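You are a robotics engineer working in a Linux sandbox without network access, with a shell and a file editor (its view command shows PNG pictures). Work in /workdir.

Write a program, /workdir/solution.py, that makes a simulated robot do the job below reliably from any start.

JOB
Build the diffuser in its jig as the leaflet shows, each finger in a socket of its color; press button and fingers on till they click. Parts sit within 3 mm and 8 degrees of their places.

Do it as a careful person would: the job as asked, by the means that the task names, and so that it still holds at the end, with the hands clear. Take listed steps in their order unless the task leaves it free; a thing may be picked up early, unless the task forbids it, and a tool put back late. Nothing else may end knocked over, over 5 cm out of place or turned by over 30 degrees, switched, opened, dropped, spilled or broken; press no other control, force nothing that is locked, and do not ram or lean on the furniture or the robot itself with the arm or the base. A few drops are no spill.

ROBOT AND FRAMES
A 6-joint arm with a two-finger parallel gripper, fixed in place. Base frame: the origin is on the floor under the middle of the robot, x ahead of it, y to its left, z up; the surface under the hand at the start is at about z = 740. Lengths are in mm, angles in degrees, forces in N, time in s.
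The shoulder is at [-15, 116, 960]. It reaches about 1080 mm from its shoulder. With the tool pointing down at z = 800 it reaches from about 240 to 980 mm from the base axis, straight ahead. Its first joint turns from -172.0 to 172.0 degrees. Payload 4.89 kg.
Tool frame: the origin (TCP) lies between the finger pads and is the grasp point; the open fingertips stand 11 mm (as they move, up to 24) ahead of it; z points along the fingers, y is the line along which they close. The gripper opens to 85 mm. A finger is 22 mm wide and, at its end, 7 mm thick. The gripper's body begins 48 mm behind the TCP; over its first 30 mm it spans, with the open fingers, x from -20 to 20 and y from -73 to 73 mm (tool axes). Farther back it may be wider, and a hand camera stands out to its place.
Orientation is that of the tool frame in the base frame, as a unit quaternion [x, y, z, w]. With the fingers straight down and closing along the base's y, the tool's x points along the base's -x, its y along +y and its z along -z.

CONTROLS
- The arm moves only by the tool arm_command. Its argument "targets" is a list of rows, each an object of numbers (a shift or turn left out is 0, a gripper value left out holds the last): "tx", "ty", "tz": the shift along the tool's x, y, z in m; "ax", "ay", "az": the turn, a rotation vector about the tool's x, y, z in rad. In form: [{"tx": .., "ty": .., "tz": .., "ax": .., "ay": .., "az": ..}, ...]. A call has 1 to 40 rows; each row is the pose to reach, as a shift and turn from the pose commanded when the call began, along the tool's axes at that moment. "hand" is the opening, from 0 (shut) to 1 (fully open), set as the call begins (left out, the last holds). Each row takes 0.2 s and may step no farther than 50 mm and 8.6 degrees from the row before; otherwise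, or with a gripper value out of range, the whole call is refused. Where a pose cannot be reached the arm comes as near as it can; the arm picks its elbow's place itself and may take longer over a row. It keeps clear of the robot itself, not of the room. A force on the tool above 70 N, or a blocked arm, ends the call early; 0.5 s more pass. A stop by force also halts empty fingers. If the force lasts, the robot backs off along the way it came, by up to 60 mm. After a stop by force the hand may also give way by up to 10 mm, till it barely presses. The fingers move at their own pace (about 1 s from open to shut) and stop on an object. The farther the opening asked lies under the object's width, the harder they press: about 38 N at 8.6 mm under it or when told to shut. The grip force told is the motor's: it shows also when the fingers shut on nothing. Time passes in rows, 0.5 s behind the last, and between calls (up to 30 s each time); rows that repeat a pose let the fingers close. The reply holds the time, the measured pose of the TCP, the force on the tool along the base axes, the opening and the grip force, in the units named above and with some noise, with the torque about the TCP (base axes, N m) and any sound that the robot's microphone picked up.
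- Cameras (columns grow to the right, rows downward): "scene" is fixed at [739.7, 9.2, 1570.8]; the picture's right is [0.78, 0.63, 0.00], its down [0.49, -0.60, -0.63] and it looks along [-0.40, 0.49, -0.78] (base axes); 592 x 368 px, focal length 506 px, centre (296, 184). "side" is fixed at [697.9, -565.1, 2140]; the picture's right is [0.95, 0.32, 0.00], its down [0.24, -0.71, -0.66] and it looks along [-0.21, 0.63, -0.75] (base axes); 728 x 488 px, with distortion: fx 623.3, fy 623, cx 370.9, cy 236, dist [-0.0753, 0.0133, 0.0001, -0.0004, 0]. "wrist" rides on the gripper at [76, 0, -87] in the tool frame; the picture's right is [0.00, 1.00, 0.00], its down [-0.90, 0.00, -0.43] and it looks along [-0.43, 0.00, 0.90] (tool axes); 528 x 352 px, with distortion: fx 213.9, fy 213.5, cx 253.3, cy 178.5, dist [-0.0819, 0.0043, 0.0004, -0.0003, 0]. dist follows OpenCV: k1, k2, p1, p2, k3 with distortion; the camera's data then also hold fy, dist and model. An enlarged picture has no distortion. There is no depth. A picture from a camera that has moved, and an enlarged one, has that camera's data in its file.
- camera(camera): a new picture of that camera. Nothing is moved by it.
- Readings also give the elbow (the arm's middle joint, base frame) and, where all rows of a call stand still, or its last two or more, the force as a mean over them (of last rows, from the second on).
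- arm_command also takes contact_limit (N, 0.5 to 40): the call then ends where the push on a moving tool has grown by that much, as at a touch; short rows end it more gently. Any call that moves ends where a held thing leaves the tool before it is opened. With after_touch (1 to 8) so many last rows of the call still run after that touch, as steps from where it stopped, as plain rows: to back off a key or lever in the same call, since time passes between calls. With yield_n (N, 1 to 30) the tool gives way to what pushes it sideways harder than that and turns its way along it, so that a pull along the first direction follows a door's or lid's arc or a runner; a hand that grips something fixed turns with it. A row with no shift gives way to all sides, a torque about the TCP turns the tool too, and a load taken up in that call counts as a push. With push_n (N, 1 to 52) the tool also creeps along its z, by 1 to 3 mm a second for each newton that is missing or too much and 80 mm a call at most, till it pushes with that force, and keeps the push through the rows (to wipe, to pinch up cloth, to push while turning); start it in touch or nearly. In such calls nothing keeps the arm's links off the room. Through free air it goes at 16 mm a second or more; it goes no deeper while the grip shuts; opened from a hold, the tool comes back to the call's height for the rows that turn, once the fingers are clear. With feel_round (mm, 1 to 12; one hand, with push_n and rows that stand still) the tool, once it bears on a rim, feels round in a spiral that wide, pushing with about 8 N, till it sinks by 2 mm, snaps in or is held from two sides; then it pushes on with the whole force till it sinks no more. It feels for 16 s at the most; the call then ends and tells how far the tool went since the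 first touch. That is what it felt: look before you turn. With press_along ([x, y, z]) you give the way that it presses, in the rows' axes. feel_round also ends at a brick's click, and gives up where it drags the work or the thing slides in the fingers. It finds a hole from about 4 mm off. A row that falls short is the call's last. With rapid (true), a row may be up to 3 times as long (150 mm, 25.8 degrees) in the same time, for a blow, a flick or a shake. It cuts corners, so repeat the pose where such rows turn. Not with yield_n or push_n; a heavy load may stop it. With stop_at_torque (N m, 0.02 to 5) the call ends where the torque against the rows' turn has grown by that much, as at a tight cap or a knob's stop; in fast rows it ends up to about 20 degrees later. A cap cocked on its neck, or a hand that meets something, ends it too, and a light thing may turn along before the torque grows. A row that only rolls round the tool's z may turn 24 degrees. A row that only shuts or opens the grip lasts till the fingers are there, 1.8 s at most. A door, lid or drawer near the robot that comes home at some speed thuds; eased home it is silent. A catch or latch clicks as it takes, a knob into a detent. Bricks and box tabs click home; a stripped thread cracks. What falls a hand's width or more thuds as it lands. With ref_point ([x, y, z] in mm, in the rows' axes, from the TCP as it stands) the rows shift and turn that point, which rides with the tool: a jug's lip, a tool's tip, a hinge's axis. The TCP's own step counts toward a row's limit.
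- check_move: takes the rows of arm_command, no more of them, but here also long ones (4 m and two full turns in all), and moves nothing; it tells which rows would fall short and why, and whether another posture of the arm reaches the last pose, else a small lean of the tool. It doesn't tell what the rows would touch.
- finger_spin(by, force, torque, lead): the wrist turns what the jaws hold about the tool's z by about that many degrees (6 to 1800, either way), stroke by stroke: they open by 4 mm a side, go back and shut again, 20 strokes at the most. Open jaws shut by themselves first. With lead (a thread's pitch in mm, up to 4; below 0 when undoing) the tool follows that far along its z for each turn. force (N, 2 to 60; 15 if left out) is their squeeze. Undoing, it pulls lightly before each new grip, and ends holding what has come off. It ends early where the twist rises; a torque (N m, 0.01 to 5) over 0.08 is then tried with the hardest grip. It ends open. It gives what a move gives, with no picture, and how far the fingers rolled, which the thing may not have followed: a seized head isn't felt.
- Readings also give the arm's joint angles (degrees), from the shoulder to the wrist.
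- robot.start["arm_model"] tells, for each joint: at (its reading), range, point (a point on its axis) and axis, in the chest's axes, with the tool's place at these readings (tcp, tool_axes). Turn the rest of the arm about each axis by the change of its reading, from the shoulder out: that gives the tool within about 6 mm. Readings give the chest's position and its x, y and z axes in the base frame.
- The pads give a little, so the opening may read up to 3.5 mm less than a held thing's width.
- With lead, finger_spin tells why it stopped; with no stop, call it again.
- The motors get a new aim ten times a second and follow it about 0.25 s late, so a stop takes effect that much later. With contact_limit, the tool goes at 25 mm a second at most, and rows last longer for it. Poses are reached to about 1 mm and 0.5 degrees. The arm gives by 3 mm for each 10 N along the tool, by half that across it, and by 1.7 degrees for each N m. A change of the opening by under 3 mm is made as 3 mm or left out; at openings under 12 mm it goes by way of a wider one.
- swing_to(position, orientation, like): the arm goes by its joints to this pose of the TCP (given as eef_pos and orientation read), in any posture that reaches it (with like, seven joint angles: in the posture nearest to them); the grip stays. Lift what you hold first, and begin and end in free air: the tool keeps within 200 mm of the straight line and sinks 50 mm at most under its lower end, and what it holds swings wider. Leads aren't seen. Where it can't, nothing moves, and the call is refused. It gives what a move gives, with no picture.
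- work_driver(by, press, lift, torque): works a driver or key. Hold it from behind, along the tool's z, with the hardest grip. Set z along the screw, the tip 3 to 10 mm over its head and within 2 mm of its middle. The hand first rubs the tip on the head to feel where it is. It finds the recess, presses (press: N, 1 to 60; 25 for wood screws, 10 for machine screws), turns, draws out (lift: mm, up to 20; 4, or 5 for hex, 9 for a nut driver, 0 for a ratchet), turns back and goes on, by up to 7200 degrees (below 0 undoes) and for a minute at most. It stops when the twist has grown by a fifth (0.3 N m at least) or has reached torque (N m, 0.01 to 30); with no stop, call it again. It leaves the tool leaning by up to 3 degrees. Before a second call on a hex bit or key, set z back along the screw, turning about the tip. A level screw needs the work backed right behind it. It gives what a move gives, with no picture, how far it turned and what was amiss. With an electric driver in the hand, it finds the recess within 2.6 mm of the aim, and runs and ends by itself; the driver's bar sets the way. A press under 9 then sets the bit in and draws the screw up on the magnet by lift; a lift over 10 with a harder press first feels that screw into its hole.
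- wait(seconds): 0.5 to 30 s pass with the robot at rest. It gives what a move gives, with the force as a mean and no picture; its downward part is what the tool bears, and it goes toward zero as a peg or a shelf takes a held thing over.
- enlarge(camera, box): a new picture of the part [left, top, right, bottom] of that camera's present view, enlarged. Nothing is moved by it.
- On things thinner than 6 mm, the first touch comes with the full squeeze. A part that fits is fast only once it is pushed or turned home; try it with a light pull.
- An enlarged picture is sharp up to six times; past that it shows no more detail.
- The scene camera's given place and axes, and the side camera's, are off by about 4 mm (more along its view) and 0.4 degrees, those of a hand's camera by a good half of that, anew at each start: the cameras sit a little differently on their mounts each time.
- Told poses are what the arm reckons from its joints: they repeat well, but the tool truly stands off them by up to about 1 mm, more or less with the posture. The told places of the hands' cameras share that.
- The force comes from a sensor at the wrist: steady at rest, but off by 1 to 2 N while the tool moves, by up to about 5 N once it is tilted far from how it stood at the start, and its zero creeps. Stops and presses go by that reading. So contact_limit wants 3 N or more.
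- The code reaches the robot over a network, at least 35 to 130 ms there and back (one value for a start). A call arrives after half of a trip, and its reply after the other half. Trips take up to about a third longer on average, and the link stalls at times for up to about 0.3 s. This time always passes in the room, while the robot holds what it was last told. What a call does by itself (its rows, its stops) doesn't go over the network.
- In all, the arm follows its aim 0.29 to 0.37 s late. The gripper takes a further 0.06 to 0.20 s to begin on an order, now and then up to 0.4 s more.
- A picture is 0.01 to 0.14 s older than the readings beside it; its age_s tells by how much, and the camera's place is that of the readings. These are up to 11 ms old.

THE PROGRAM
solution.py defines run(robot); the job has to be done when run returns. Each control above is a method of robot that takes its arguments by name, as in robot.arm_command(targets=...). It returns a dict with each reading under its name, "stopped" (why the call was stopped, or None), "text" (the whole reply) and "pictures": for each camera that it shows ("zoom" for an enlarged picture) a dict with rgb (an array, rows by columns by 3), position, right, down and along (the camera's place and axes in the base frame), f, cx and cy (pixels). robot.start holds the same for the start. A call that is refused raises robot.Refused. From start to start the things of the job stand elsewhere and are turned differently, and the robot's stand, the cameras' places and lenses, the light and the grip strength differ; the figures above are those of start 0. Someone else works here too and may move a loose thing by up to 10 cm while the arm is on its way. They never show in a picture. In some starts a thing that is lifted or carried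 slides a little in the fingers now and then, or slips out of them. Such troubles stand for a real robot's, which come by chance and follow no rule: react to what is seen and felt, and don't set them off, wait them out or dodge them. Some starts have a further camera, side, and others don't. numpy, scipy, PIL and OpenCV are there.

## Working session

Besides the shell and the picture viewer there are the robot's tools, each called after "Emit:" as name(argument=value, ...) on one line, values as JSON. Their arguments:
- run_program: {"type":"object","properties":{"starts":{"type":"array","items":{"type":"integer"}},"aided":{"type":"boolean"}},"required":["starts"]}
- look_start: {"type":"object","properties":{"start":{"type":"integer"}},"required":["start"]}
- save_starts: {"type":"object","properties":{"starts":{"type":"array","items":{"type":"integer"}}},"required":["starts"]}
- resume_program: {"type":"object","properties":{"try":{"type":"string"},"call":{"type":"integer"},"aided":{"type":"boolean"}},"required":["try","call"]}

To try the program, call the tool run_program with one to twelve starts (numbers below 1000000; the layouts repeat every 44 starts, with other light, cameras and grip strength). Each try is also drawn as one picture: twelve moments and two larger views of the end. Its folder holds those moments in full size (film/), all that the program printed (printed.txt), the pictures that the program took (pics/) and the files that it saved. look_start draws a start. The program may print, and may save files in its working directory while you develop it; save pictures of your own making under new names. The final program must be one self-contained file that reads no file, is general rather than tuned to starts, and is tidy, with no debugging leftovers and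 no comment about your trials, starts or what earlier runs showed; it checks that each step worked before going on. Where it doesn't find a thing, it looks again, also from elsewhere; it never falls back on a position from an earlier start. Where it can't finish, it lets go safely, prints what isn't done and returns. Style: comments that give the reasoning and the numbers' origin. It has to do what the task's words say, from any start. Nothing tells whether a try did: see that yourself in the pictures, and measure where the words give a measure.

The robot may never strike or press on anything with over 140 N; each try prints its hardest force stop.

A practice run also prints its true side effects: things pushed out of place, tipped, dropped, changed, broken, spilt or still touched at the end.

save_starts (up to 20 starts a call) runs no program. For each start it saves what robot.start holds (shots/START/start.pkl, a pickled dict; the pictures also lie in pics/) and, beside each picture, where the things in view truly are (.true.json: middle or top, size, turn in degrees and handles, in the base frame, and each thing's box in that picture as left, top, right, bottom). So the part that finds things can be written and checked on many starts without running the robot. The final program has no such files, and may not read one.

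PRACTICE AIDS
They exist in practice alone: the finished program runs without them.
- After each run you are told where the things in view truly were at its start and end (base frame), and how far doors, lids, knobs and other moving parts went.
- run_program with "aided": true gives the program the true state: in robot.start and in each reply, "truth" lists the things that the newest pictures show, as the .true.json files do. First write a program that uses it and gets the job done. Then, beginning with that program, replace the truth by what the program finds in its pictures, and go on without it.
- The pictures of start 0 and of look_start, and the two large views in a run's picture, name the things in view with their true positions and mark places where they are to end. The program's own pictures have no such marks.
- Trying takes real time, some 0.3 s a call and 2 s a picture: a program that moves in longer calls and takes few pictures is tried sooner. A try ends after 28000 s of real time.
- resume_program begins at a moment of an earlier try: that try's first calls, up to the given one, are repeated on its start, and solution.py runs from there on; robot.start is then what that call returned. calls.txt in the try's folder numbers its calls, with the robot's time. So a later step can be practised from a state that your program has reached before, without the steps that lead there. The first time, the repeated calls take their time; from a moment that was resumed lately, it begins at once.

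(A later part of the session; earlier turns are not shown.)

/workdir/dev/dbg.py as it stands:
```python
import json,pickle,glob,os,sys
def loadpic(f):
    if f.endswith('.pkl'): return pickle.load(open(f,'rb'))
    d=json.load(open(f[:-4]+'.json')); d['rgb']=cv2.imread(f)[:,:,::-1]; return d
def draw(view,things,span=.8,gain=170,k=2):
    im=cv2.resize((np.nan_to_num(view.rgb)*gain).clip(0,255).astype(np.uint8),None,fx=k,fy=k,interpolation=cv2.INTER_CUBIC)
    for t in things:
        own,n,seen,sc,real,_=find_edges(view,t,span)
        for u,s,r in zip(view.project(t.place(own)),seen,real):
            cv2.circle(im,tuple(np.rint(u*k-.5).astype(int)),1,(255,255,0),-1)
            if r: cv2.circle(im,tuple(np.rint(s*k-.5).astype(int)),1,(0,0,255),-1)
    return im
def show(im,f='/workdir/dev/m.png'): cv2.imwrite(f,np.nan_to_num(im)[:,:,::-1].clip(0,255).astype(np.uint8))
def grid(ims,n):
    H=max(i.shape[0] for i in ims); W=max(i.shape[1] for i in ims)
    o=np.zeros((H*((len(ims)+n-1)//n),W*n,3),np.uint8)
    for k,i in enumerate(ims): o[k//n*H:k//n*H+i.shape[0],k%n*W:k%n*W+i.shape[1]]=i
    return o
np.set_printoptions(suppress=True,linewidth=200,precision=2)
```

Emit:
run_program(starts=[52,45,46,47], aided=true)

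```text
start 52: the program ran to its end; ended at 1029 s after 633 calls; force stops 0; side effects: none; picture: runs/016_start52/film.png
truly, at the start (base frame, mm): air baffle middle [378.0, 513.0, 752.0], turned 51.0 degrees; face plate middle [488.0, 740.0, 751.0], turned -40.0 degrees; center button middle [745.0, 435.0, 749.0], turned 159.0 degrees; long finger middle [564.0, 673.0, 747.0], turned 70.0 degrees; long finger middle [675.0, 586.0, 747.0], turned -148.0 degrees; long finger middle [398.0, 368.0, 747.0], turned -141.0 degrees; short finger middle [374.0, 242.0, 747.0], turned 178.0 degrees; short finger middle [465.0, 367.0, 747.0], turned 137.0 degrees; short finger middle [445.0, 608.0, 747.0], turned 143.0 degrees; lamp lens middle [249.0, 652.0, 753.0], turned -45.0 degrees; heat dial middle [205.0, 695.0, 748.0], turned -5.0 degrees; medium roller middle [300.0, 703.0, 771.0], turned -45.0 degrees; small roller middle [162.0, 739.0, 771.0], turned -45.0 degrees; small roller middle [256.0, 746.0, 771.0], turned -45.0 degrees
truly, at the end (base frame, mm): air baffle middle [526.0, 554.0, 809.0], turned 43.0 degrees; face plate middle [526.0, 555.0, 830.0], turned -45.0 degrees; center button middle [527.0, 554.0, 850.0], turned 177.0 degrees; long finger middle [498.0, 527.0, 842.0], turned -13.0 degrees; long finger middle [516.0, 593.0, 842.0], turned 13.0 degrees; long finger middle [565.0, 544.0, 842.0], turned 175.0 degrees; short finger middle [488.0, 565.0, 836.0], turned -33.0 degrees; short finger middle [537.0, 516.0, 836.0], turned 48.0 degrees; short finger middle [555.0, 583.0, 836.0], turned 101.0 degrees; diffuser bowl middle [527.0, 554.0, 796.0], turned -44.0 degrees; red gift box right lid wing middle [497.0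, 227.0, 742.0], turned to 0.1 degrees (shut 90.0, open 0.0); red gift box lid flap middle [376.0, 167.0, 742.0], turned to -0.2 degrees (shut 90.0, open 0.0); lamp lens middle [249.0, 652.0, 753.0], turned -45.0 degrees; red gift box lid middle [452.0, 129.0, 742.0], turned to 0.0 degrees (shut 90.0, open 0.0); medium roller middle [300.0, 703.0, 771.0], turned -45.0 degrees; red gift box right back ear middle [589.0, 195.0, 742.0], turned to -0.0 degrees (shut 90.0, open 0.0)
truly, parts that move: red gift box right back ear turns from 90 (shut) to 0 (open) degrees: 0 at the start, 0 to 0 on the way, -0 at the end; red gift box right lid wing turns from 90 (shut) to 0 (open) degrees: 0 at the start, 0 to 0.1 on the way, 0.1 at the end; red gift box right side turns from 90 (shut) to 0 (open) degrees: -0 at the start, -0 to 0.1 on the way, 0.1 at the end; red gift box right front ear turns from 90 (shut) to 0 (open) degrees: -0 at the start, -0 to -0 on the way, 0 at the end; red gift box lid turns from 90 (shut) to 0 (open) degrees: -0 at the start, -0 to -0 on the way, 0 at the end; red gift box back wall turns from 90 (shut) to 0 (open) degrees: -0 at the start, -0 to -0 on the way, 0 at the end; red gift box lid flap turns from 90 (shut) to 0 (open) degrees: 0 at the start, -0.2 to 0 on the way, -0.2 at the end; red gift box left lid wing turns from 90 (shut) to 0 (open) degrees: 0 at the start, 0 to 0 on the way, -0 at the end
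53 trying again: the face plate is no longer where it was
158 DROP pink [ 41.  23. 166.] tilt 0
162 trying again: the long finger slipped out of the hand
243 DROP pink [  51. -174.   38.] tilt 71
247 trying again: the long finger slipped out of the hand
262 DROP pink [  50. -176.   41.] tilt 95
266 trying again: the long finger slipped out of the hand
400 DROP teal [ 23.  27. 156.] tilt 0
404 trying again: the short finger slipped out of the hand
455 DROP teal [ -2.  43. 146.] tilt 0
459 trying again: the short finger slipped out of the hand
473 trying again: the hand touched something on its way to the short finger
483 DROP teal [-41. -49. 132.] tilt 90
487 trying again: the short finger slipped out of the hand
536 trying again: the hand touched something on its way to the short finger
544 trying again: the hand touched something on its way to the short finger
551 trying again: the hand touched something on its way to the short finger
559 trying again: the hand touched something on its way to the short finger
567 trying again: the hand touched something on its way to the short finger
574 trying again: the hand touched something on its way to the short finger

start 45: the program ran to its end; ended at 922 s after 564 calls; force stops 0; side effects: none; picture: runs/016_start45/film.png
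truly, at the start (base frame, mm): air baffle middle [345.0, 594.0, 752.0], turned -172.0 degrees; face plate middle [419.0, 680.0, 751.0], turned -52.0 degrees; center button middle [453.0, 339.0, 749.0], turned 39.0 degrees; long finger middle [651.0, 527.0, 747.0], turned 24.0 degrees; long finger middle [419.0, 487.0, 747.0], turned 106.0 degrees; long finger middle [372.0, 436.0, 747.0], turned -139.0 degrees; short finger middle [429.0, 417.0, 747.0], turned -137.0 degrees; short finger middle [305.0, 498.0, 747.0], turned 40.0 degrees; short finger middle [768.0, 469.0, 747.0], turned 174.0 degrees; lamp lens middle [249.0, 652.0, 753.0], turned -45.0 degrees; medium roller middle [300.0, 703.0, 771.0], turned -45.0 degrees; heat dial middle [205.0, 695.0, 748.0], turned -5.0 degrees; small roller middle [162.0, 739.0, 771.0], turned -45.0 degrees; small roller middle [256.0, 746.0, 771.0], turned -45.0 degrees; diffuser bowl middle [527.0, 555.0, 796.0], turned -45.0 degrees
truly, at the end (base frame, mm): air baffle middle [527.0, 555.0, 809.0], turned 174.0 degrees; face plate middle [527.0, 554.0, 830.0], turned -44.0 degrees; center button middle [527.0, 555.0, 850.0], turned 49.0 degrees; long finger middle [566.0, 545.0, 842.0], turned -20.0 degrees; long finger middle [516.0, 593.0, 842.0], turned -116.0 degrees; long finger middle [499.0, 525.0, 842.0], turned 56.0 degrees; short finger middle [538.0, 516.0, 836.0], turned 121.0 degrees; short finger middle [555.0, 583.0, 836.0], turned -166.0 degrees; short finger middle [488.0, 564.0, 836.0], turned 117.0 degrees; diffuser bowl middle [527.0, 555.0, 796.0], turned -44.0 degrees; red gift box lid flap middle [520.0, 222.0, 741.0], turned to -0.0 degrees (shut 90.0, open 0.0); lamp lens middle [249.0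, 652.0, 753.0], turned -45.0 degrees; medium roller middle [300.0, 703.0, 771.0], turned -45.0 degrees; red gift box lid middle [581.0, 162.0, 741.0], turned to -0.0 degrees (shut 90.0, open 0.0); red gift box right lid wing middle [655.0, 240.0, 741.0], turned to 0.0 degrees (shut 90.0, open 0.0); red gift box left lid wing middle [502.0, 87.0, 741.0], turned to 0.0 degrees (shut 90.0, open 0.0)
truly, parts that move: red gift box right lid wing turns from 90 (shut) to 0 (open) degrees: 0 at the start, 0 to 0 on the way, 0 at the end; red gift box lid flap turns from 90 (shut) to 0 (open) degrees: -0 at the start, -0 to -0 on the way, -0 at the end; red gift box right back ear turns from 90 (shut) to 0 (open) degrees: 0 at the start, 0 to 0 on the way, 0 at the end; red gift box lid turns from 90 (shut) to 0 (open) degrees: -0 at the start, -0 to -0 on the way, -0 at the end; red gift box back wall turns from 90 (shut) to 0 (open) degrees: -0 at the start, -0 to -0 on the way, -0 at the end; red gift box left lid wing turns from 90 (shut) to 0 (open) degrees: 0 at the start, 0 to 0 on the way, 0 at the end
102 DROP pink [ -24. -179.   42.] tilt 95
106 trying again: the long finger slipped out of the hand
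177 DROP pink [ 105. -137.   39.] tilt 32
181 trying again: the long finger slipped out of the hand
298 DROP teal [218.  43.  37.] tilt 60
302 trying again: the short finger slipped out of the hand
376 DROP teal [ 175. -100.   70.] tilt 0
380 trying again: the short finger slipped out of the hand
411 DROP teal [ 75. -17. 135.] tilt 0
415 trying again: the short finger slipped out of the hand
443 DROP teal [ 176. -101.   50.] tilt 0
447 trying again: the short finger slipped out of the hand

start 46: the program ran to its end; ended at 1378 s after 836 calls; force stops 1, the hardest at 82 N; side effects: df bowl tipped; df bowl was pushed out of place; picture: runs/016_start46/film.png
truly, at the start (base frame, mm): air baffle middle [248.0, 675.0, 752.0], turned 59.0 degrees; face plate middle [371.0, 813.0, 751.0], turned -47.0 degrees; center button middle [580.0, 728.0, 749.0], turned -169.0 degrees; long finger middle [631.0, 687.0, 747.0], turned 65.0 degrees; long finger middle [371.0, 511.0, 747.0], turned -165.0 degrees; long finger middle [306.0, 545.0, 747.0], turned -82.0 degrees; short finger middle [395.0, 412.0, 747.0], turned -139.0 degrees; short finger middle [352.0, 617.0, 747.0], turned -2.0 degrees; short finger middle [512.0, 824.0, 747.0], turned 40.0 degrees; red gift box left back ear middle [491.0, 153.0, 741.0], turned to 0.0 degrees (shut 90.0, open 0.0); red gift box left lid wing middle [432.0, 229.0, 741.0], turned to 0.0 degrees (shut 90.0, open 0.0); red gift box back wall middle [574.0, 239.0, 741.0], turned to -0.0 degrees (shut 90.0, open 0.0); red gift box lid middle [510.0, 303.0, 741.0], turned to -0.0 degrees (shut 90.0, open 0.0); red gift box left side middle [556.0, 87.0, 741.0], turned to -0.0 degrees (shut 90.0, open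 0.0); red gift box middle [641.0, 172.0, 741.0], turned 45.0 degrees; red gift box lid flap middle [450.0, 363.0, 741.0], turned to -0.0 degrees (shut 90.0, open 0.0)
truly, at the end (base frame, mm): air baffle middle [404.0, 579.0, 791.0], turned 17.0 degrees; face plate middle [393.0, 595.0, 800.0], turned -121.0 degrees; center button middle [383.0, 610.0, 808.0], turned -171.0 degrees; long finger middle [415.0, 630.0, 793.0], turned 60.0 degrees; long finger middle [356.0, 596.0, 780.0], turned 84.0 degrees; long finger middle [389.0, 586.0, 840.0], turned -6.0 degrees; short finger middle [361.0, 574.0, 813.0], turned 56.0 degrees; short finger middle [351.0, 616.0, 747.0], turned -90.0 degrees; short finger middle [544.0, 750.0, 756.0], turned 29.0 degrees; diffuser bowl middle [411.0, 569.0, 786.0], turned -101.0 degrees; red gift box lid flap middle [450.0, 363.0, 741.0], turned to -0.0 degrees (shut 90.0, open 0.0); lamp lens middle [179.0, 793.0, 753.0], turned -45.0 degrees; medium roller middle [229.0, 844.0, 771.0], turned -45.0 degrees; red gift box lid middle [510.0, 303.0, 741.0], turned to -0.0 degrees (shut 90.0, open 0.0); red gift box right lid wing middle [584.0, 382.0, 741.0], turned to 0.0 degrees (shut 90.0, open 0.0); red gift box left lid wing middle [432.0, 229.0, 741.0], turned to 0.0 degrees (shut 90.0, open 0.0)
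truly, parts that move: red gift box left back ear turns from 90 (shut) to 0 (open) degrees: 0 at the start, 0 to 0 on the way, 0 at the end; red gift box left lid wing turns from 90 (shut) to 0 (open) degrees: 0 at the start, 0 to 0 on the way, 0 at the end; red gift box back wall turns from 90 (shut) to 0 (open) degrees: -0 at the start, -0 to -0 on the way, -0 at the end; red gift box lid turns from 90 (shut) to 0 (open) degrees: -0 at the start, -0 to -0 on the way, -0 at the end; red gift box left side turns from 90 (shut) to 0 (open) degrees: -0 at the start, -0 to -0 on the way, -0 at the end; red gift box lid flap turns from 90 (shut) to 0 (open) degrees: -0 at the start, -0 to -0 on the way, -0 at the end; red gift box right lid wing turns from 90 (shut) to 0 (open) degrees: 0 at the start, 0 to 0 on the way, 0 at the end; red gift box right back ear turns from 90 (shut) to 0 (open) degrees: 0 at the start, 0 to 0 on the way, 0 at the end
138 DROP pink [  1. -42. 153.] tilt 0
142 trying again: the long finger slipped out of the hand
211 trying again: the fingers did not close on the long finger
255 DROP pink [127. -58. 114.] tilt 0
259 trying again: the long finger slipped out of the hand
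315 DROP pink [-21.  31. 135.] tilt 0
319 trying again: the long finger slipped out of the hand
334 trying again: the long finger slipped out of the hand
373 DROP pink [ 120. -130.   40.] tilt 29
377 trying again: the long finger slipped out of the hand
423 DROP pink [ 153. -130.   37.] tilt 48
427 trying again: the long finger slipped out of the hand
491 DROP pink [ -9. -40. 153.] tilt 0
495 trying again: the long finger slipped out of the hand
768 trying again: the short finger did not go in
solution.py:522: RuntimeWarning: All-NaN slice encountered
  mouth, ring = (np.nanmedian(tone(view.sample(view.project(socket.place(lathe([(0, radius)])))[None]), socket.kind))
solution.py:1916: RuntimeWarning: All-NaN slice encountered
  r = _sf(view, home); m = [float(np.nanmedian(tone(view.sample(view.project(home.place(lathe([(0, radius)])))[None]), home.kind))) for radius in (1.0, SOCKET_RING - 1)]
802 trying again: no pose with enough room
817 trying again: the arm did not get where it was sent
823 trying again: the bowl is not seen upright in its jig
825 trying again: the bowl is not seen upright in its jig
827 trying again: the bowl is not seen upright in its jig
829 trying again: the bowl is not seen upright in its jig
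831 trying again: the bowl is not seen upright in its jig
833 trying again: the bowl is not seen upright in its jig
835 trying again: the bowl is not seen upright in its jig
835 Stopped: a step failed ten times. Not fitted: short finger, short finger.

start 47: the program ran to its end; ended at 1027 s after 625 calls; force stops 0; side effects: none; picture: runs/016_start47/film.png
truly, at the start (base frame, mm): air baffle middle [216.0, 449.0, 752.0], turned -164.0 degrees; face plate middle [358.0, 697.0, 751.0], turned -139.0 degrees; center button middle [317.0, 474.0, 749.0], turned 8.0 degrees; long finger middle [540.0, 330.0, 747.0], turned 176.0 degrees; long finger middle [394.0, 470.0, 747.0], turned 150.0 degrees; long finger middle [412.0, 362.0, 747.0], turned -175.0 degrees; short finger middle [480.0, 354.0, 747.0], turned -42.0 degrees; short finger middle [326.0, 602.0, 747.0], turned -46.0 degrees; short finger middle [323.0, 549.0, 747.0], turned 108.0 degrees; lamp lens middle [179.0, 652.0, 753.0], turned -45.0 degrees; heat dial middle [135.0, 695.0, 748.0], turned -5.0 degrees; small roller middle [91.0, 739.0, 771.0], turned -45.0 degrees; medium roller middle [229.0, 703.0, 771.0], turned -45.0 degrees; small roller middle [186.0, 746.0, 771.0], turned -45.0 degrees; pin tub middle [24.0, 792.0, 757.0], turned -45.0 degrees; medium roller middle [142.0, 790.0, 771.0], turned -45.0 degrees
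truly, at the end (base frame, mm): air baffle middle [457.0, 555.0, 809.0], turned -178.0 degrees; face plate middle [456.0, 555.0, 830.0], turned -164.0 degrees; center button middle [457.0, 555.0, 850.0], turned 3.0 degrees; long finger middle [428.0, 526.0, 842.0], turned -72.0 degrees; long finger middle [445.0, 594.0, 842.0], turned 68.0 degrees; long finger middle [495.0, 546.0, 842.0], turned -123.0 degrees; short finger middle [417.0, 565.0, 836.0], turned 14.0 degrees; short finger middle [467.0, 517.0, 836.0], turned 143.0 degrees; short finger middle [484.0, 584.0, 836.0], turned -63.0 degrees; diffuser bowl middle [457.0, 555.0, 796.0], turned -43.0 degrees; red gift box lid flap middle [450.0, 222.0, 741.0], turned to -0.0 degrees (shut 90.0, open 0.0); lamp lens middle [179.0, 652.0, 753.0], turned -45.0 degrees; medium roller middle [229.0, 703.0, 771.0], turned -45.0 degrees; red gift box lid middle [510.0, 162.0, 741.0], turned to -0.0 degrees (shut 90.0, open 0.0); red gift box right lid wing middle [584.0, 240.0, 741.0], turned to 0.0 degrees (shut 90.0, open 0.0); red gift box left lid wing middle [432.0, 87.0, 741.0], turned to 0.0 degrees (shut 90.0, open 0.0)
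truly, parts that move: red gift box right lid wing turns from 90 (shut) to 0 (open) degrees: 0 at the start, 0 to 0 on the way, 0 at the end; red gift box lid flap turns from 90 (shut) to 0 (open) degrees: -0 at the start, -0 to -0 on the way, -0 at the end; red gift box lid turns from 90 (shut) to 0 (open) degrees: -0 at the start, -0 to -0 on the way, -0 at the end; red gift box right back ear turns from 90 (shut) to 0 (open) degrees: 0 at the start, 0 to 0 on the way, 0 at the end; red gift box back wall turns from 90 (shut) to 0 (open) degrees: -0 at the start, -0 to -0 on the way, -0 at the end; red gift box left lid wing turns from 90 (shut) to 0 (open) degrees: 0 at the start, 0 to 0 on the way, 0 at the end
49 trying again: the air baffle is not at its place
56 trying again: the air baffle is not at its place
191 DROP pink [ 36.  21. 146.] tilt 0
195 trying again: the long finger slipped out of the hand
225 DROP pink [ 117. -133.   39.] tilt 32
229 trying again: the long finger slipped out of the hand
263 DROP pink [ 34.  20. 126.] tilt 0
267 trying again: the long finger slipped out of the hand
282 DROP pink [  12. -203.  160.] tilt 87
286 trying again: the long finger slipped out of the hand
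318 DROP pink [ 38.  23. 166.] tilt 0
322 trying again: the long finger slipped out of the hand
353 DROP pink [  10. -178.   39.] tilt 87
357 trying again: the long finger slipped out of the hand
570 trying again: the fingers did not close on the short finger
```

```bash
cd /workdir/dev; ./lg 016_start46 488 830 170 | grep -v "  \. " | grep -v "loose\|survey" | awk 'NR<=1000' | wc -l;  ./lg 016_start46 488 830 170 | grep -v " \. \|track" | cut -c1-150 | head -150
```

```text
316
[488 804.8] plug_in
[490 808.2] mouth/ring 1.22 True true-own [-0.1 4.9 -6.7] tilt 92 yaw 40.0
[490 808.2] loose [('teal', -52, 128), ('teal', 159, -245), ('teal', -18, -129)]
[491 809.9] DROP pink [ -9. -40. 153.]
[495 815.3] PRINT trying again: the long finger slipped out of the hand
[495 815.3] fit_finger pink
[495 815.3] search pink
[495 815.3] survey [423.02 674.51 826.49]
[497 817.0] mouth/ring 1.23 True true-own [-0. 4.9 -6.7] tilt 92 yaw 40.0
[497 817.0] loose [('teal', -52, 128), ('teal', 159, -245), ('teal', -18, -129)]
[497 817.0] survey [457.27 696.35 826.49]
[499 818.2] mouth/ring 1.3 True true-own [-0. 4.8 -6.6] tilt 92 yaw 40.0
[499 818.2] loose [('teal', -52, 128), ('teal', 159, -245), ('teal', -18, -129)]
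[499 818.2] survey [386.56 696.7 739.49]
[501 820.4] loose [('teal', -52, 128), ('teal', 159, -245), ('pink', -40, -49), ('teal', -17, -133)]
[501 820.4] survey [456.92 625.64 739.49]
[503 822.8] loose [('teal', -52, 128), ('teal', 159, -245), ('pink', -40, -49), ('teal', -18, -133)]
[503 822.8] survey [379.1 618.95 739.49]
[505 825.0] loose [('teal', -52, 128), ('teal', 159, -245), ('pink', -36, -48), ('teal', -17, -132)]
[505 825.0] survey [457.62 767.06 739.49]
[507 829.6] loose [('teal', 159, -245), ('pink', -36, -48), ('teal', -18, -133), ('teal', -51, 128)]
[507 829.6] survey [527.98 696. 739.49]
[509 835.9] loose [('teal', 159, -245), ('pink', -36, -48), ('teal', -18, -133), ('teal', -51, 128)]
[509 835.9] survey [401.33 823.91 739.49]
[511 839.5] loose [('teal', 159, -245), ('teal', -18, -133), ('pink', -39, -49), ('teal', -51, 127)]
[511 839.5] survey [538.99 777.27 739.49]
[513 842.1] loose [('teal', 159, -245), ('teal', -18, -133), ('pink', -39, -49), ('teal', -52, 127)]
[513 842.1] survey [295.02 774.94 739.49]
[515 844.9] loose [('teal', 159, -245), ('teal', -52, 127), ('pink', -36, -49), ('teal', -17, -133)]
[515 844.9] survey [486.25 837.63 739.49]
[517 850.6] loose [('teal', 159, -245), ('pink', -36, -49), ('teal', -17, -133), ('teal', -52, 128)]
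[517 850.6] survey [244.86 640.83 739.49]
[519 856.2] loose [('teal', 159, -245), ('teal', -52, 128), ('pink', -36, -49), ('teal', -17, -133)]
[519 856.2] survey [598.34 624.94 739.49]
[521 859.9] loose [('teal', 159, -245), ('pink', -36, -49), ('teal', -17, -133), ('teal', -51, 129)]
[521 859.9] survey [598.83 723.94 739.49]
[523 862.1] loose [('teal', 159, -245), ('pink', -36, -49), ('teal', -17, -133), ('teal', -51, 128)]
[523 862.1] survey [427.8 456.08 739.49]
[525 865.3] loose [('teal', -51, 128), ('pink', -42, -53), ('teal', 159, -246), ('teal', -16, -132)]
[525 865.3] survey [244.09 485.27 739.49]
[527 868.2] loose [('teal', -51, 128), ('pink', -42, -53), ('teal', -16, -132), ('teal', 160, -245)]
[527 868.2] survey [625.85 469.24 739.49]
[529 871.8] loose [('teal', -51, 128), ('pink', -42, -53), ('teal', -16, -132), ('teal', 160, -245)]
[529 871.8] survey [455.31 300.38 739.49]
[531 874.8] loose [('teal', -51, 128), ('pink', -42, -53), ('teal', -16, -132), ('teal', 159, -244)]
[533 880.1] loose [('teal', -51, 128), ('teal', 159, -244), ('pink', -37, -49), ('teal', -17, -133)]
[534 880.1] grip G(P([380.3 688.93 766.43] 176 -13.0) open 37 shift way [-20. 1. 28.])
[534 880.1] pick <pink [408.31 680.15 747.56] ax[-0.83 0.56 -0.09] x-30 m0.95>
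[543 899.5] set_aside
[545 911.3] let_go 45
[549 916.1] loose [('teal', -51, 128), ('pink', 8, -195), ('teal', 159, -246), ('teal', -17, -133)]
[550 916.1] grip G(P([316.94 551.63 765.77] 195 -42.0) open 25 way [ 0. 0. 28.])
[550 916.1] pick <pink [337.74 557.11 747.53] ax[-0.96 -0.25 -0.09] x10 m0.96>
[557 926.7] stand_in_rack
[559 931.1] touch_down P([528.81 506.76 770.89] 195 52.9) 786.8868824243064
[562 936.3] let_go 45
[566 942.3] loose [('teal', -51, 128), ('teal', 159, -246), ('teal', -17, -133), ('pink', 175, -100)]
[567 942.3] grip G(P([509.31 501.77 778.58] 220 0.0) open 25 way [ 0. 0. 47.])
[567 942.3] pick <pink [509.31 501.77 751.49] ax[-0. 0. 1.] x-0 m1.00>
[573 952.7] plug_in
[575 956.1] loose [('teal', -51, 128), ('teal', 159, -246), ('teal', -17, -133), ('pink', -7, -19)]
[577 959.2] touch_down P([455.77 736.1 853.26] 271 0.3) 869.2631615293708
[587 973.5] true_up
[588 975.4] let_go 45
[592 980.2] loose [('teal', -51, 128), ('teal', 159, -246), ('teal', -17, -133), ('pink', -5, -20)]
[592 980.2] mouth/ring 0.78 True true-own [-0.6 0.4 1.3] tilt 0 yaw 127.0
[592 980.2] PRINT long finger fitted
[592 980.2] fit_finger pink
[594 982.6] loose [('teal', -51, 128), ('teal', 159, -246), ('teal', -17, -133), ('pink', -5, -21)]
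[595 982.6] study <pink [439.27 685.22 834.66] ax[0. 0. 1.] x0 m0.00> <pink [439.47 685.95 834.66] ax[0. 0. 1.] x0 m0.30>
[597 986.7] grip G(P([438.71 686.25 851.58] 218 0.0) open 55 shift way [ 0. 0. 29.])
[597 986.7] pick <pink [447.12 675.43 835.98] ax[-0.61 0.78 -0.11] x-37 m0.94>
[603 997.4] set_aside
[605 1009.9] let_go 45
[609 1015.2] loose [('teal', -51, 128), ('teal', 159, -246), ('pink', 0, -210), ('teal', -17, -132)]
[610 1015.2] grip G(P([300.63 548.37 765.78] 188 -42.0) open 25 way [ 0. 0. 28.])
[610 1015.2] pick <pink [321.93 551.34 747.54] ax[-0.99 -0.14 -0.09] x10 m0.95>
[618 1028.8] stand_in_rack
[620 1033.1] touch_down P([528.9 504.36 771.12] 188 53.2) 787.1215089929931
[622 1037.2] let_go 45
[626 1043.5] loose [('teal', -51, 128), ('teal', 159, -246), ('teal', -17, -132), ('pink', 175, -100)]
[627 1043.5] grip G(P([509.57 502.14 778.58] 220 0.0) open 25 way [ 0. 0. 47.])
[627 1043.5] pick <pink [509.57 502.14 751.49] ax[0. 0. 1.] x-0 m1.00>
[633 1054.2] plug_in
[635 1057.5] loose [('teal', -51, 128), ('teal', 159, -246), ('teal', -17, -132)]
[637 1060.2] touch_down P([423.89 671.68 853.48] 216 0.2) 869.4797199911974
[644 1071.1] true_up
[645 1073.0] let_go 45
[649 1078.2] loose [('teal', -51, 128), ('teal', 159, -246), ('teal', -17, -132)]
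[649 1078.2] mouth/ring 1.57 True true-own [0.2 0.3 2.1] tilt 0 yaw 155.0
[649 1078.2] PRINT long finger fitted
[649 1078.2] fit_finger teal
[651 1081.4] loose [('teal', -51, 128), ('teal', -17, -132), ('teal', 159, -244)]
[652 1081.4] grip G(P([385.59 403.19 766.01] 221 -40.0) open 25 way [ 0. 0. 27.])
[652 1081.4] pick <teal [401.63 416.92 746.49] ax[-0.76 -0.65 0. ] x-140 m1.00>
[658 1090.9] stand_in_rack
[660 1095.2] touch_down P([524.24 514.39 772.84] 221 49.9) 788.8420154949188
[662 1099.5] let_go 45
[666 1105.7] loose [('teal', -51, 128), ('teal', -17, -132), ('teal', 175, -100)]
[667 1105.7] grip G(P([509.23 501.89 778.58] 220 0.0) open 25 way [ 0. 0. 36.])
[667 1105.7] pick <teal [509.23 501.89 751.49] ax[-0. 0. 1.] x0 m1.00>
[673 1115.3] plug_in
[675 1119.1] loose [('teal', -51, 128), ('teal', -17, -132)]
[677 1121.8] touch_down P([464.45 655.21 851.91] 281 0.1) 867.9059850447935
[684 1132.5] true_up
[685 1134.0] let_go 45
[689 1139.2] mouth/ring 0.53 True true-own [-23. -69.2 6.8] tilt 0 yaw 107.0
[689 1139.2] mouth/ring 0.52 True true-own [ 52.7 -50.8 6.7] tilt 0 yaw 107.0
[689 1139.2] loose [('teal', -51, 128), ('teal', -17, -132), ('teal', 0, 43), ('teal', -40, -24)]
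[689 1139.2] mouth/ring 3.65 True true-own [-1.7 2.5 6.8] tilt 0 yaw 107.0
[689 1139.2] PRINT short finger fitted
[689 1139.2] fit_finger teal
[691 1143.0] loose [('teal', -17, -132), ('teal', 0, 43), ('teal', -40, -24), ('teal', -52, 128)]
[692 1143.0] grip G(P([510.55 821.75 765.59] 400 6.0) open 24 shift way [ 0. 0. 27.])
[692 1143.0] pick <teal [505.68 817.69 746.49] ax[ 0.77 0.64 -0. ] x-139 m0.98>
[698 1152.9] set_aside
[700 1168.5] let_go 45
[704 1173.3] loose [('teal', 0, 43), ('teal', -40, -24), ('teal', 0, -212), ('teal', -17, -132)]
[705 1173.3] grip G(P([309.72 533.91 766. ] 280 -40.0) open 25 way [ 0. 0. 27.])
[705 1173.3] pick <teal [306.2 554.73 746.48] ax[ 0.17 -0.99 -0. ] x98 m1.00>
[711 1182.9] stand_in_rack
[713 1187.3] touch_down P([516.04 519.65 772.41] 250 49.9) 788.4105217657933
[715 1191.6] let_go 45
[719 1198.3] loose [('teal', 0, 43), ('teal', -40, -24), ('teal', 175, -100), ('teal', -16, -130)]
[720 1198.3] grip G(P([509.47 502.17 778.58] 220 0.0) open 25 way [ 0. 0. 36.])
[720 1198.3] pick <teal [509.47 502.17 751.49] ax[0. 0. 1.] x0 m1.00>
[729 1211.5] plug_in
[731 1215.0] mouth/ring 1.69 True true-own [-33. -72.9 10.8] tilt 0 yaw 107.0
[731 1215.0] mouth/ring 0.32 False true-own [ 62.8 -51.3 10.7] tilt 0 yaw 107.0
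[731 1215.0] loose [('teal', -16, -130), ('pink', 31, 16), ('teal', 5, 53)]
[733 1218.8] touch_down P([402.73 708.21 846.81] 167 0.2) 862.8056856852133
[736 1223.0] touch_down P([392.99 710.49 846.81] 167 0.2) 862.8056856852133
[742 1230.5] touch_down P([402.73 708.21 846.81] 167 0.2) 863.7
[745 1234.4] touch_down P([400.78 708.66 846.81] 167 0.2) 863.7
[749 1239.5] touch_down P([404.67 707.75 846.81] 167 0.2) 863.7
[752 1243.4] touch_down P([402.27 706.26 846.81] 167 0.2) 863.7
[755 1247.4] touch_down P([403.18 710.15 846.81] 167 0.2) 863.7
[759 1252.6] touch_down P([398.83 709.12 846.81] 167 0.2) 863.7
[762 1256.4] touch_down P([406.62 707.29 846.81] 167 0.2) 863.7
[768 1264.0] PRINT trying again: the short finger did not go in
[768 1264.0] stand_in_rack
[770 1268.9] touch_down P([507.1 502.06 777.57] 167 -6.7) 793.5691309604653
[772 1273.5] let_go 45
[774 1276.9] fit_finger teal
[776 1279.2] loose [('teal', -16, -130), ('pink', 31, 16), ('teal', 5, 53), ('teal', 175, -100)]
[777 1279.2] grip G(P([509.16 501.61 778.58] 220 0.0) open 25 way [ 0. 0. 36.])
[777 1279.2] pick <teal [509.16 501.6 751.49] ax[-0. 0. 1.] x-0 m1.00>
[783 1290.0] plug_in
[785 1293.3] loose [('teal', -16, -130), ('pink', 40, 19), ('pink', -34, 24), ('teal', 34, -23), ('teal', -35, -16), ('teal', 7, 36)]
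[787 1296.1] touch_down P([543.19 750.15 843.95] 212 -0.1) 859.9452274190268
```

View /workdir/runs/016_start46/film.png

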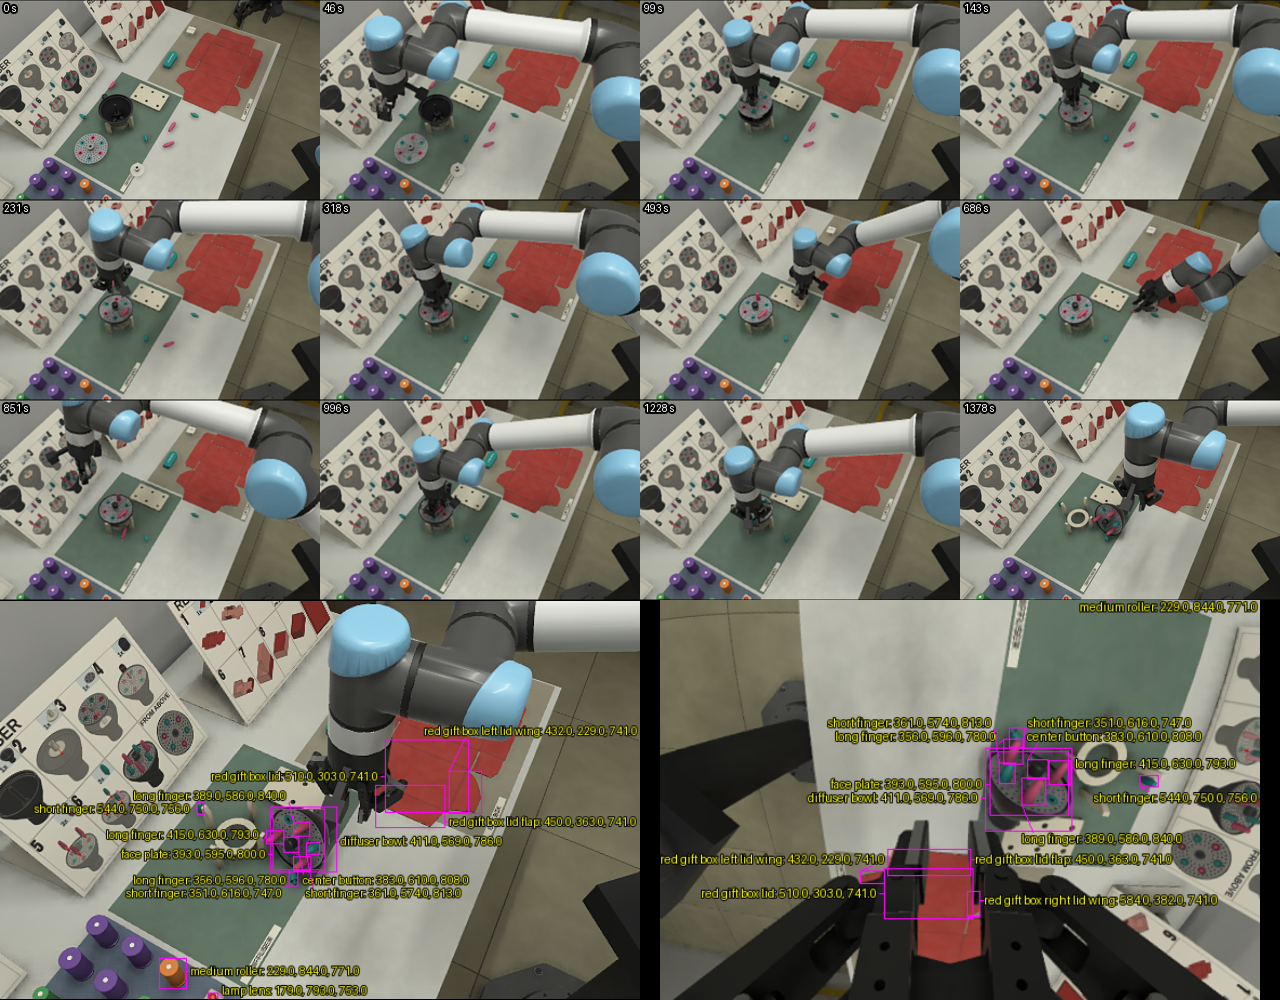

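```bash
cd /workdir/dev; ./lg 016_start46 630 830 200 | grep "track <plate\|track <bowl\|PRINT\|press_home\|set_aside\|touch_down" | head -60; sed -n 1,60p load.py
```

```text
[635 1057.5] track <bowl [456.49 695.31 739.81] ax[-0. -0. 1.] x-45 m0.91> d [-0.4 0.5 0. ] dax [-0. -0.] true-own [-0.5 0.7 0.2] tilt 0 yaw -48.0
[635 1057.5] track <plate [456.69 695. 818.84] ax[0. 0. 1.] x-145 m1.00> d [-0.7 -0. 0.2] dax [-0. -0.] true-own [-0.7 -0. 0.2] tilt 0 yaw -54.0
[637 1060.2] touch_down P([423.89 671.68 853.48] 216 0.2) 869.4797199911974
[649 1078.2] track <bowl [455.92 695.71 739.82] ax[-0. -0. 1.] x-45 m0.96> d [-0.7 -0.1 0. ] dax [ 0. -0.] true-own [0.1 1.3 0.2] tilt 0 yaw -46.0
[649 1078.2] track <plate [456.09 695.49 818.34] ax[0. 0. 0.99] x-138 m0.99> d [ 0.2 -0.8 -0.5] dax [-0. 0.] true-own [-0.1 0.5 0.7] tilt 0 yaw -48.0
[649 1078.2] PRINT long finger fitted
[660 1095.2] touch_down P([524.24 514.39 772.84] 221 49.9) 788.8420154949188
[675 1119.1] track <bowl [456.43 695.49 739.82] ax[-0. -0. 1.] x-45 m0.86> d [0.5 0.2 0. ] dax [ 0. -0.] true-own [-0.4 1.5 0.2] tilt 0 yaw -46.0
[675 1119.1] track <plate [456.12 695.56 817.07] ax[0. 0. 0.98] x-139 m1.00> d [-0.1 -0. -1.3] dax [ 0. -0.] true-own [-0.1 0.4 2.1] tilt 0 yaw -48.0
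[677 1121.8] touch_down P([464.45 655.21 851.91] 281 0.1) 867.9059850447935
[689 1139.2] track <bowl [455.71 695.67 739.84] ax[-0. -0. 1.] x-45 m0.95> d [-0.6 -0.4 0. ] dax [ 0. -0.] true-own [-0.7 1.4 0.2] tilt 0 yaw -44.0
[689 1139.2] track <plate [455.63 696.17 814.97] ax[0. 0. 0.96] x-136 m0.67> d [-0. -0.8 -2. ] dax [-0. -0.] true-own [ 0.3 -0.2 4.5] tilt 0 yaw -46.0
[689 1139.2] PRINT short finger fitted
[698 1152.9] set_aside
[713 1187.3] touch_down P([516.04 519.65 772.41] 250 49.9) 788.4105217657933
[731 1215.0] track <bowl [455.51 695.84 739.86] ax[-0. -0. 1.] x-45 m0.95> d [-0.3 -0. 0. ] dax [-0. -0.] true-own [-0.5 1.2 0.1] tilt 0 yaw -44.0
[731 1215.0] track <plate [457.02 694.96 814.42] ax[0. 0. 0.87] x-137 m0.23> d [-0.2 2. -0.5] dax [-0. 0.] true-own [-1. 1. 6.] tilt 0 yaw -46.0
[733 1218.8] touch_down P([402.73 708.21 846.81] 167 0.2) 862.8056856852133
[736 1223.0] touch_down P([392.99 710.49 846.81] 167 0.2) 862.8056856852133
[742 1230.5] touch_down P([402.73 708.21 846.81] 167 0.2) 863.7
[745 1234.4] touch_down P([400.78 708.66 846.81] 167 0.2) 863.7
[749 1239.5] touch_down P([404.67 707.75 846.81] 167 0.2) 863.7
[752 1243.4] touch_down P([402.27 706.26 846.81] 167 0.2) 863.7
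[755 1247.4] touch_down P([403.18 710.15 846.81] 167 0.2) 863.7
[759 1252.6] touch_down P([398.83 709.12 846.81] 167 0.2) 863.7
[762 1256.4] touch_down P([406.62 707.29 846.81] 167 0.2) 863.7
[768 1264.0] PRINT trying again: the short finger did not go in
[770 1268.9] touch_down P([507.1 502.06 777.57] 167 -6.7) 793.5691309604653
[785 1293.3] track <bowl [456.78 696.09 739.85] ax[-0. -0. 1.] x-45 m0.96> d [ 0.7 1.1 -0. ] dax [-0. 0.] true-own [ 0.3 -0.1 0.1] tilt 0 yaw -47.0
[785 1293.3] track <plate [458.46 696.21 814.54] ax[0. 0. 0.66] x-140 m0.13> d [-2.6 0.3 0.1] dax [-0. 0.] true-own [-1.5 0.8 8.2] tilt 0 yaw -49.0
[787 1296.1] touch_down P([543.19 750.15 843.95] 212 -0.1) 859.9452274190268
[801 1316.4] press_home <teal [543. 750.02 816.74] ax[0. 0. 0.29] x-148 m0.00>
[802 1317.6] PRINT trying again: no pose with enough room
[806 1327.7] track <bowl [457.38 696.46 739.88] ax[-0. -0. 1.] x-45 m0.99> d [0.2 0.7 0. ] dax [-0. 0.] true-own [-0.3 -0.4 0.1] tilt 0 yaw -47.0
[806 1327.7] track <plate [458.84 696.59 814.52] ax[0. 0. 0.29] x-147 m0.06> d [-1.3 0.2 -0. ] dax [-0. 0.] true-own [-1.9 0.4 12.3] tilt 0 yaw -49.0
[817 1347.0] PRINT trying again: the arm did not get where it was sent
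[817 1347.0] set_aside
[823 1358.0] track <bowl [458.47 694.84 739.89] ax[-0. -0. 1.] x-45 m0.07> d [ 1.9 -0.4 0. ] dax [-0. 0.] true-own [ -47.4 -125.8 -9.9] tilt 66 yaw -101.0
[823 1358.0] PRINT trying again: the bowl is not seen upright in its jig
[825 1360.8] track <bowl [457.49 694.6 739.88] ax[-0. -0. 1.] x-45 m0.07> d [ 1.4 -1.2 0. ] dax [-0. 0.] true-own [ -46.4 -125.6 -9.9] tilt 66 yaw -101.0
[825 1360.8] PRINT trying again: the bowl is not seen upright in its jig
[827 1363.7] track <bowl [458.19 695.42 739.89] ax[-0. -0. 1.] x-45 m0.06> d [ 1.3 -0.2 0. ] dax [-0. 0.] true-own [ -47.2 -126.4 -9.9] tilt 66 yaw -101.0
[827 1363.7] PRINT trying again: the bowl is not seen upright in its jig
[829 1366.6] track <bowl [458.2 695.57 739.88] ax[-0. -0. 1.] x-45 m0.06> d [ 1.2 -0. -0. ] dax [ 0. -0.] true-own [ -47.2 -126.5 -9.9] tilt 66 yaw -101.0
[829 1366.6] PRINT trying again: the bowl is not seen upright in its jig
import glob
for _f in sorted(glob.glob('/workdir/dev/src/*.py'))+['/workdir/dev/dbg.py']: exec(compile(open(_f).read(),_f,'exec'))
import time
def truth_of(i):
    th={}
    for f in glob.glob(f'/workdir/shots/{i}/pics/*.true.json'):
        for t in json.load(open(f))['things']: th[(t['name'],tuple(t['centre']))]=t
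    return list(th.values())
KIND={v:k for k,v in NAMES.items()}; KIND['center button']='button'
def true_thing(t):
    k=KIND[t['name']]; c=np.array(t['centre'],float)
    if k in FINGERS:
        mid=(FINGER_TOP[k]-8)/2
        if t['tilt']<30: return Thing(k,c-mid*UP,np.eye(3))
        a=t['yaw']+TIPOFF; return lying_finger(k,c-mid*heading(a),a,740.)
    return Thing(k,level(c,740),turn((t['yaw']+30)*UP))
TIPOFF=0
def bowl_of(th):
    for n,o in (('diffuser bowl',[0,0,0]),('lamp lens',[277,-97,0]),('red gift box lid flap',[6,333,0])):
        for t in th:
            if t['name']==n: return level(np.array(t['centre'])+o,740)
def scene(i,rng=None):
    s=pickle.load(open(f'/workdir/shots/{i}/start.pkl','rb')); th=truth_of(i); B=bowl_of(th)
    if B is None: B=level({4:(526,626),8:(526,555),9:(456,696),13:(562,590),16:(491,590)}[i],740)
    R=turn(-45*UP); b=Bench(Thing('rack',B-R@JIG_FROM_RACK,R))
    for t in th:
        if t['name'] in KIND:
            t=dict(t)
            if rng is not None: t['yaw']=rng.uniform(0,360)
            b.loose.append(true_thing(t))
    return s,b,Planner(Linkage(s),b)
def build(b,n):
    b.built=[Thing(k,b.bowl.p+SEAT[k]*UP,turn(225*UP)) for k in ('baffle','plate','button')]
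    b.built+=[Thing(socket_colour(k),b.built[1].place(socket_offset(k)+8*UP),np.eye(3)) for k in (0,2,4,1,3,5)[:n]]
def pic(run,n):
    d=pickle.load(open(glob.glob(f'/workdir/runs/{run:03d}_start*/p{n:03d}.pkl')[0] if isinstance(run,int) else f'/workdir/runs/{run}/p{n:03d}.pkl','rb')); d['rgb']=cv2.imdecode(d['rgb'],1)
    v=View(d,d['mount'],d['white']); v.tool=Thing('tool',*d['tool']); v.width=d['width']; v.truth=d['truth']; return v
def state(run,n=None):
    fs=sorted(glob.glob(f'/workdir/runs/{run}/s[0-9]*.pkl')); f=fs[-1] if n is None else [f for f in fs if int(f[-7:-4])<=n][-1]
    d=pickle.load(open(f,'rb')); b=Bench(Thing('rack',*d['rack'])); b.loose=[Thing(*x) for x in d['loose']]; b.built=[Thing(*x) for x in d.get('built',[])]; b.foot=d.get('foot',b.foot); b.bowl.p=d.get('bowl',b.bowl.p); return b
def ortho(v,b,us,vs,h=0,step=1.):
    u,w=np.meshgrid(np.arange(*us,step),np.arange(vs[1],vs[0],-step)); P=b.station.place(np.stack([u,w,0*u+h],-1))
    return (np.nan_to_num(v.sample(v.project(P)))*200).clip(0,255).astype(np.uint8)
def raw(v,g=200): return (np.nan_to_num(v.rgb)*g).clip(0,255).astype(np.uint8)
```

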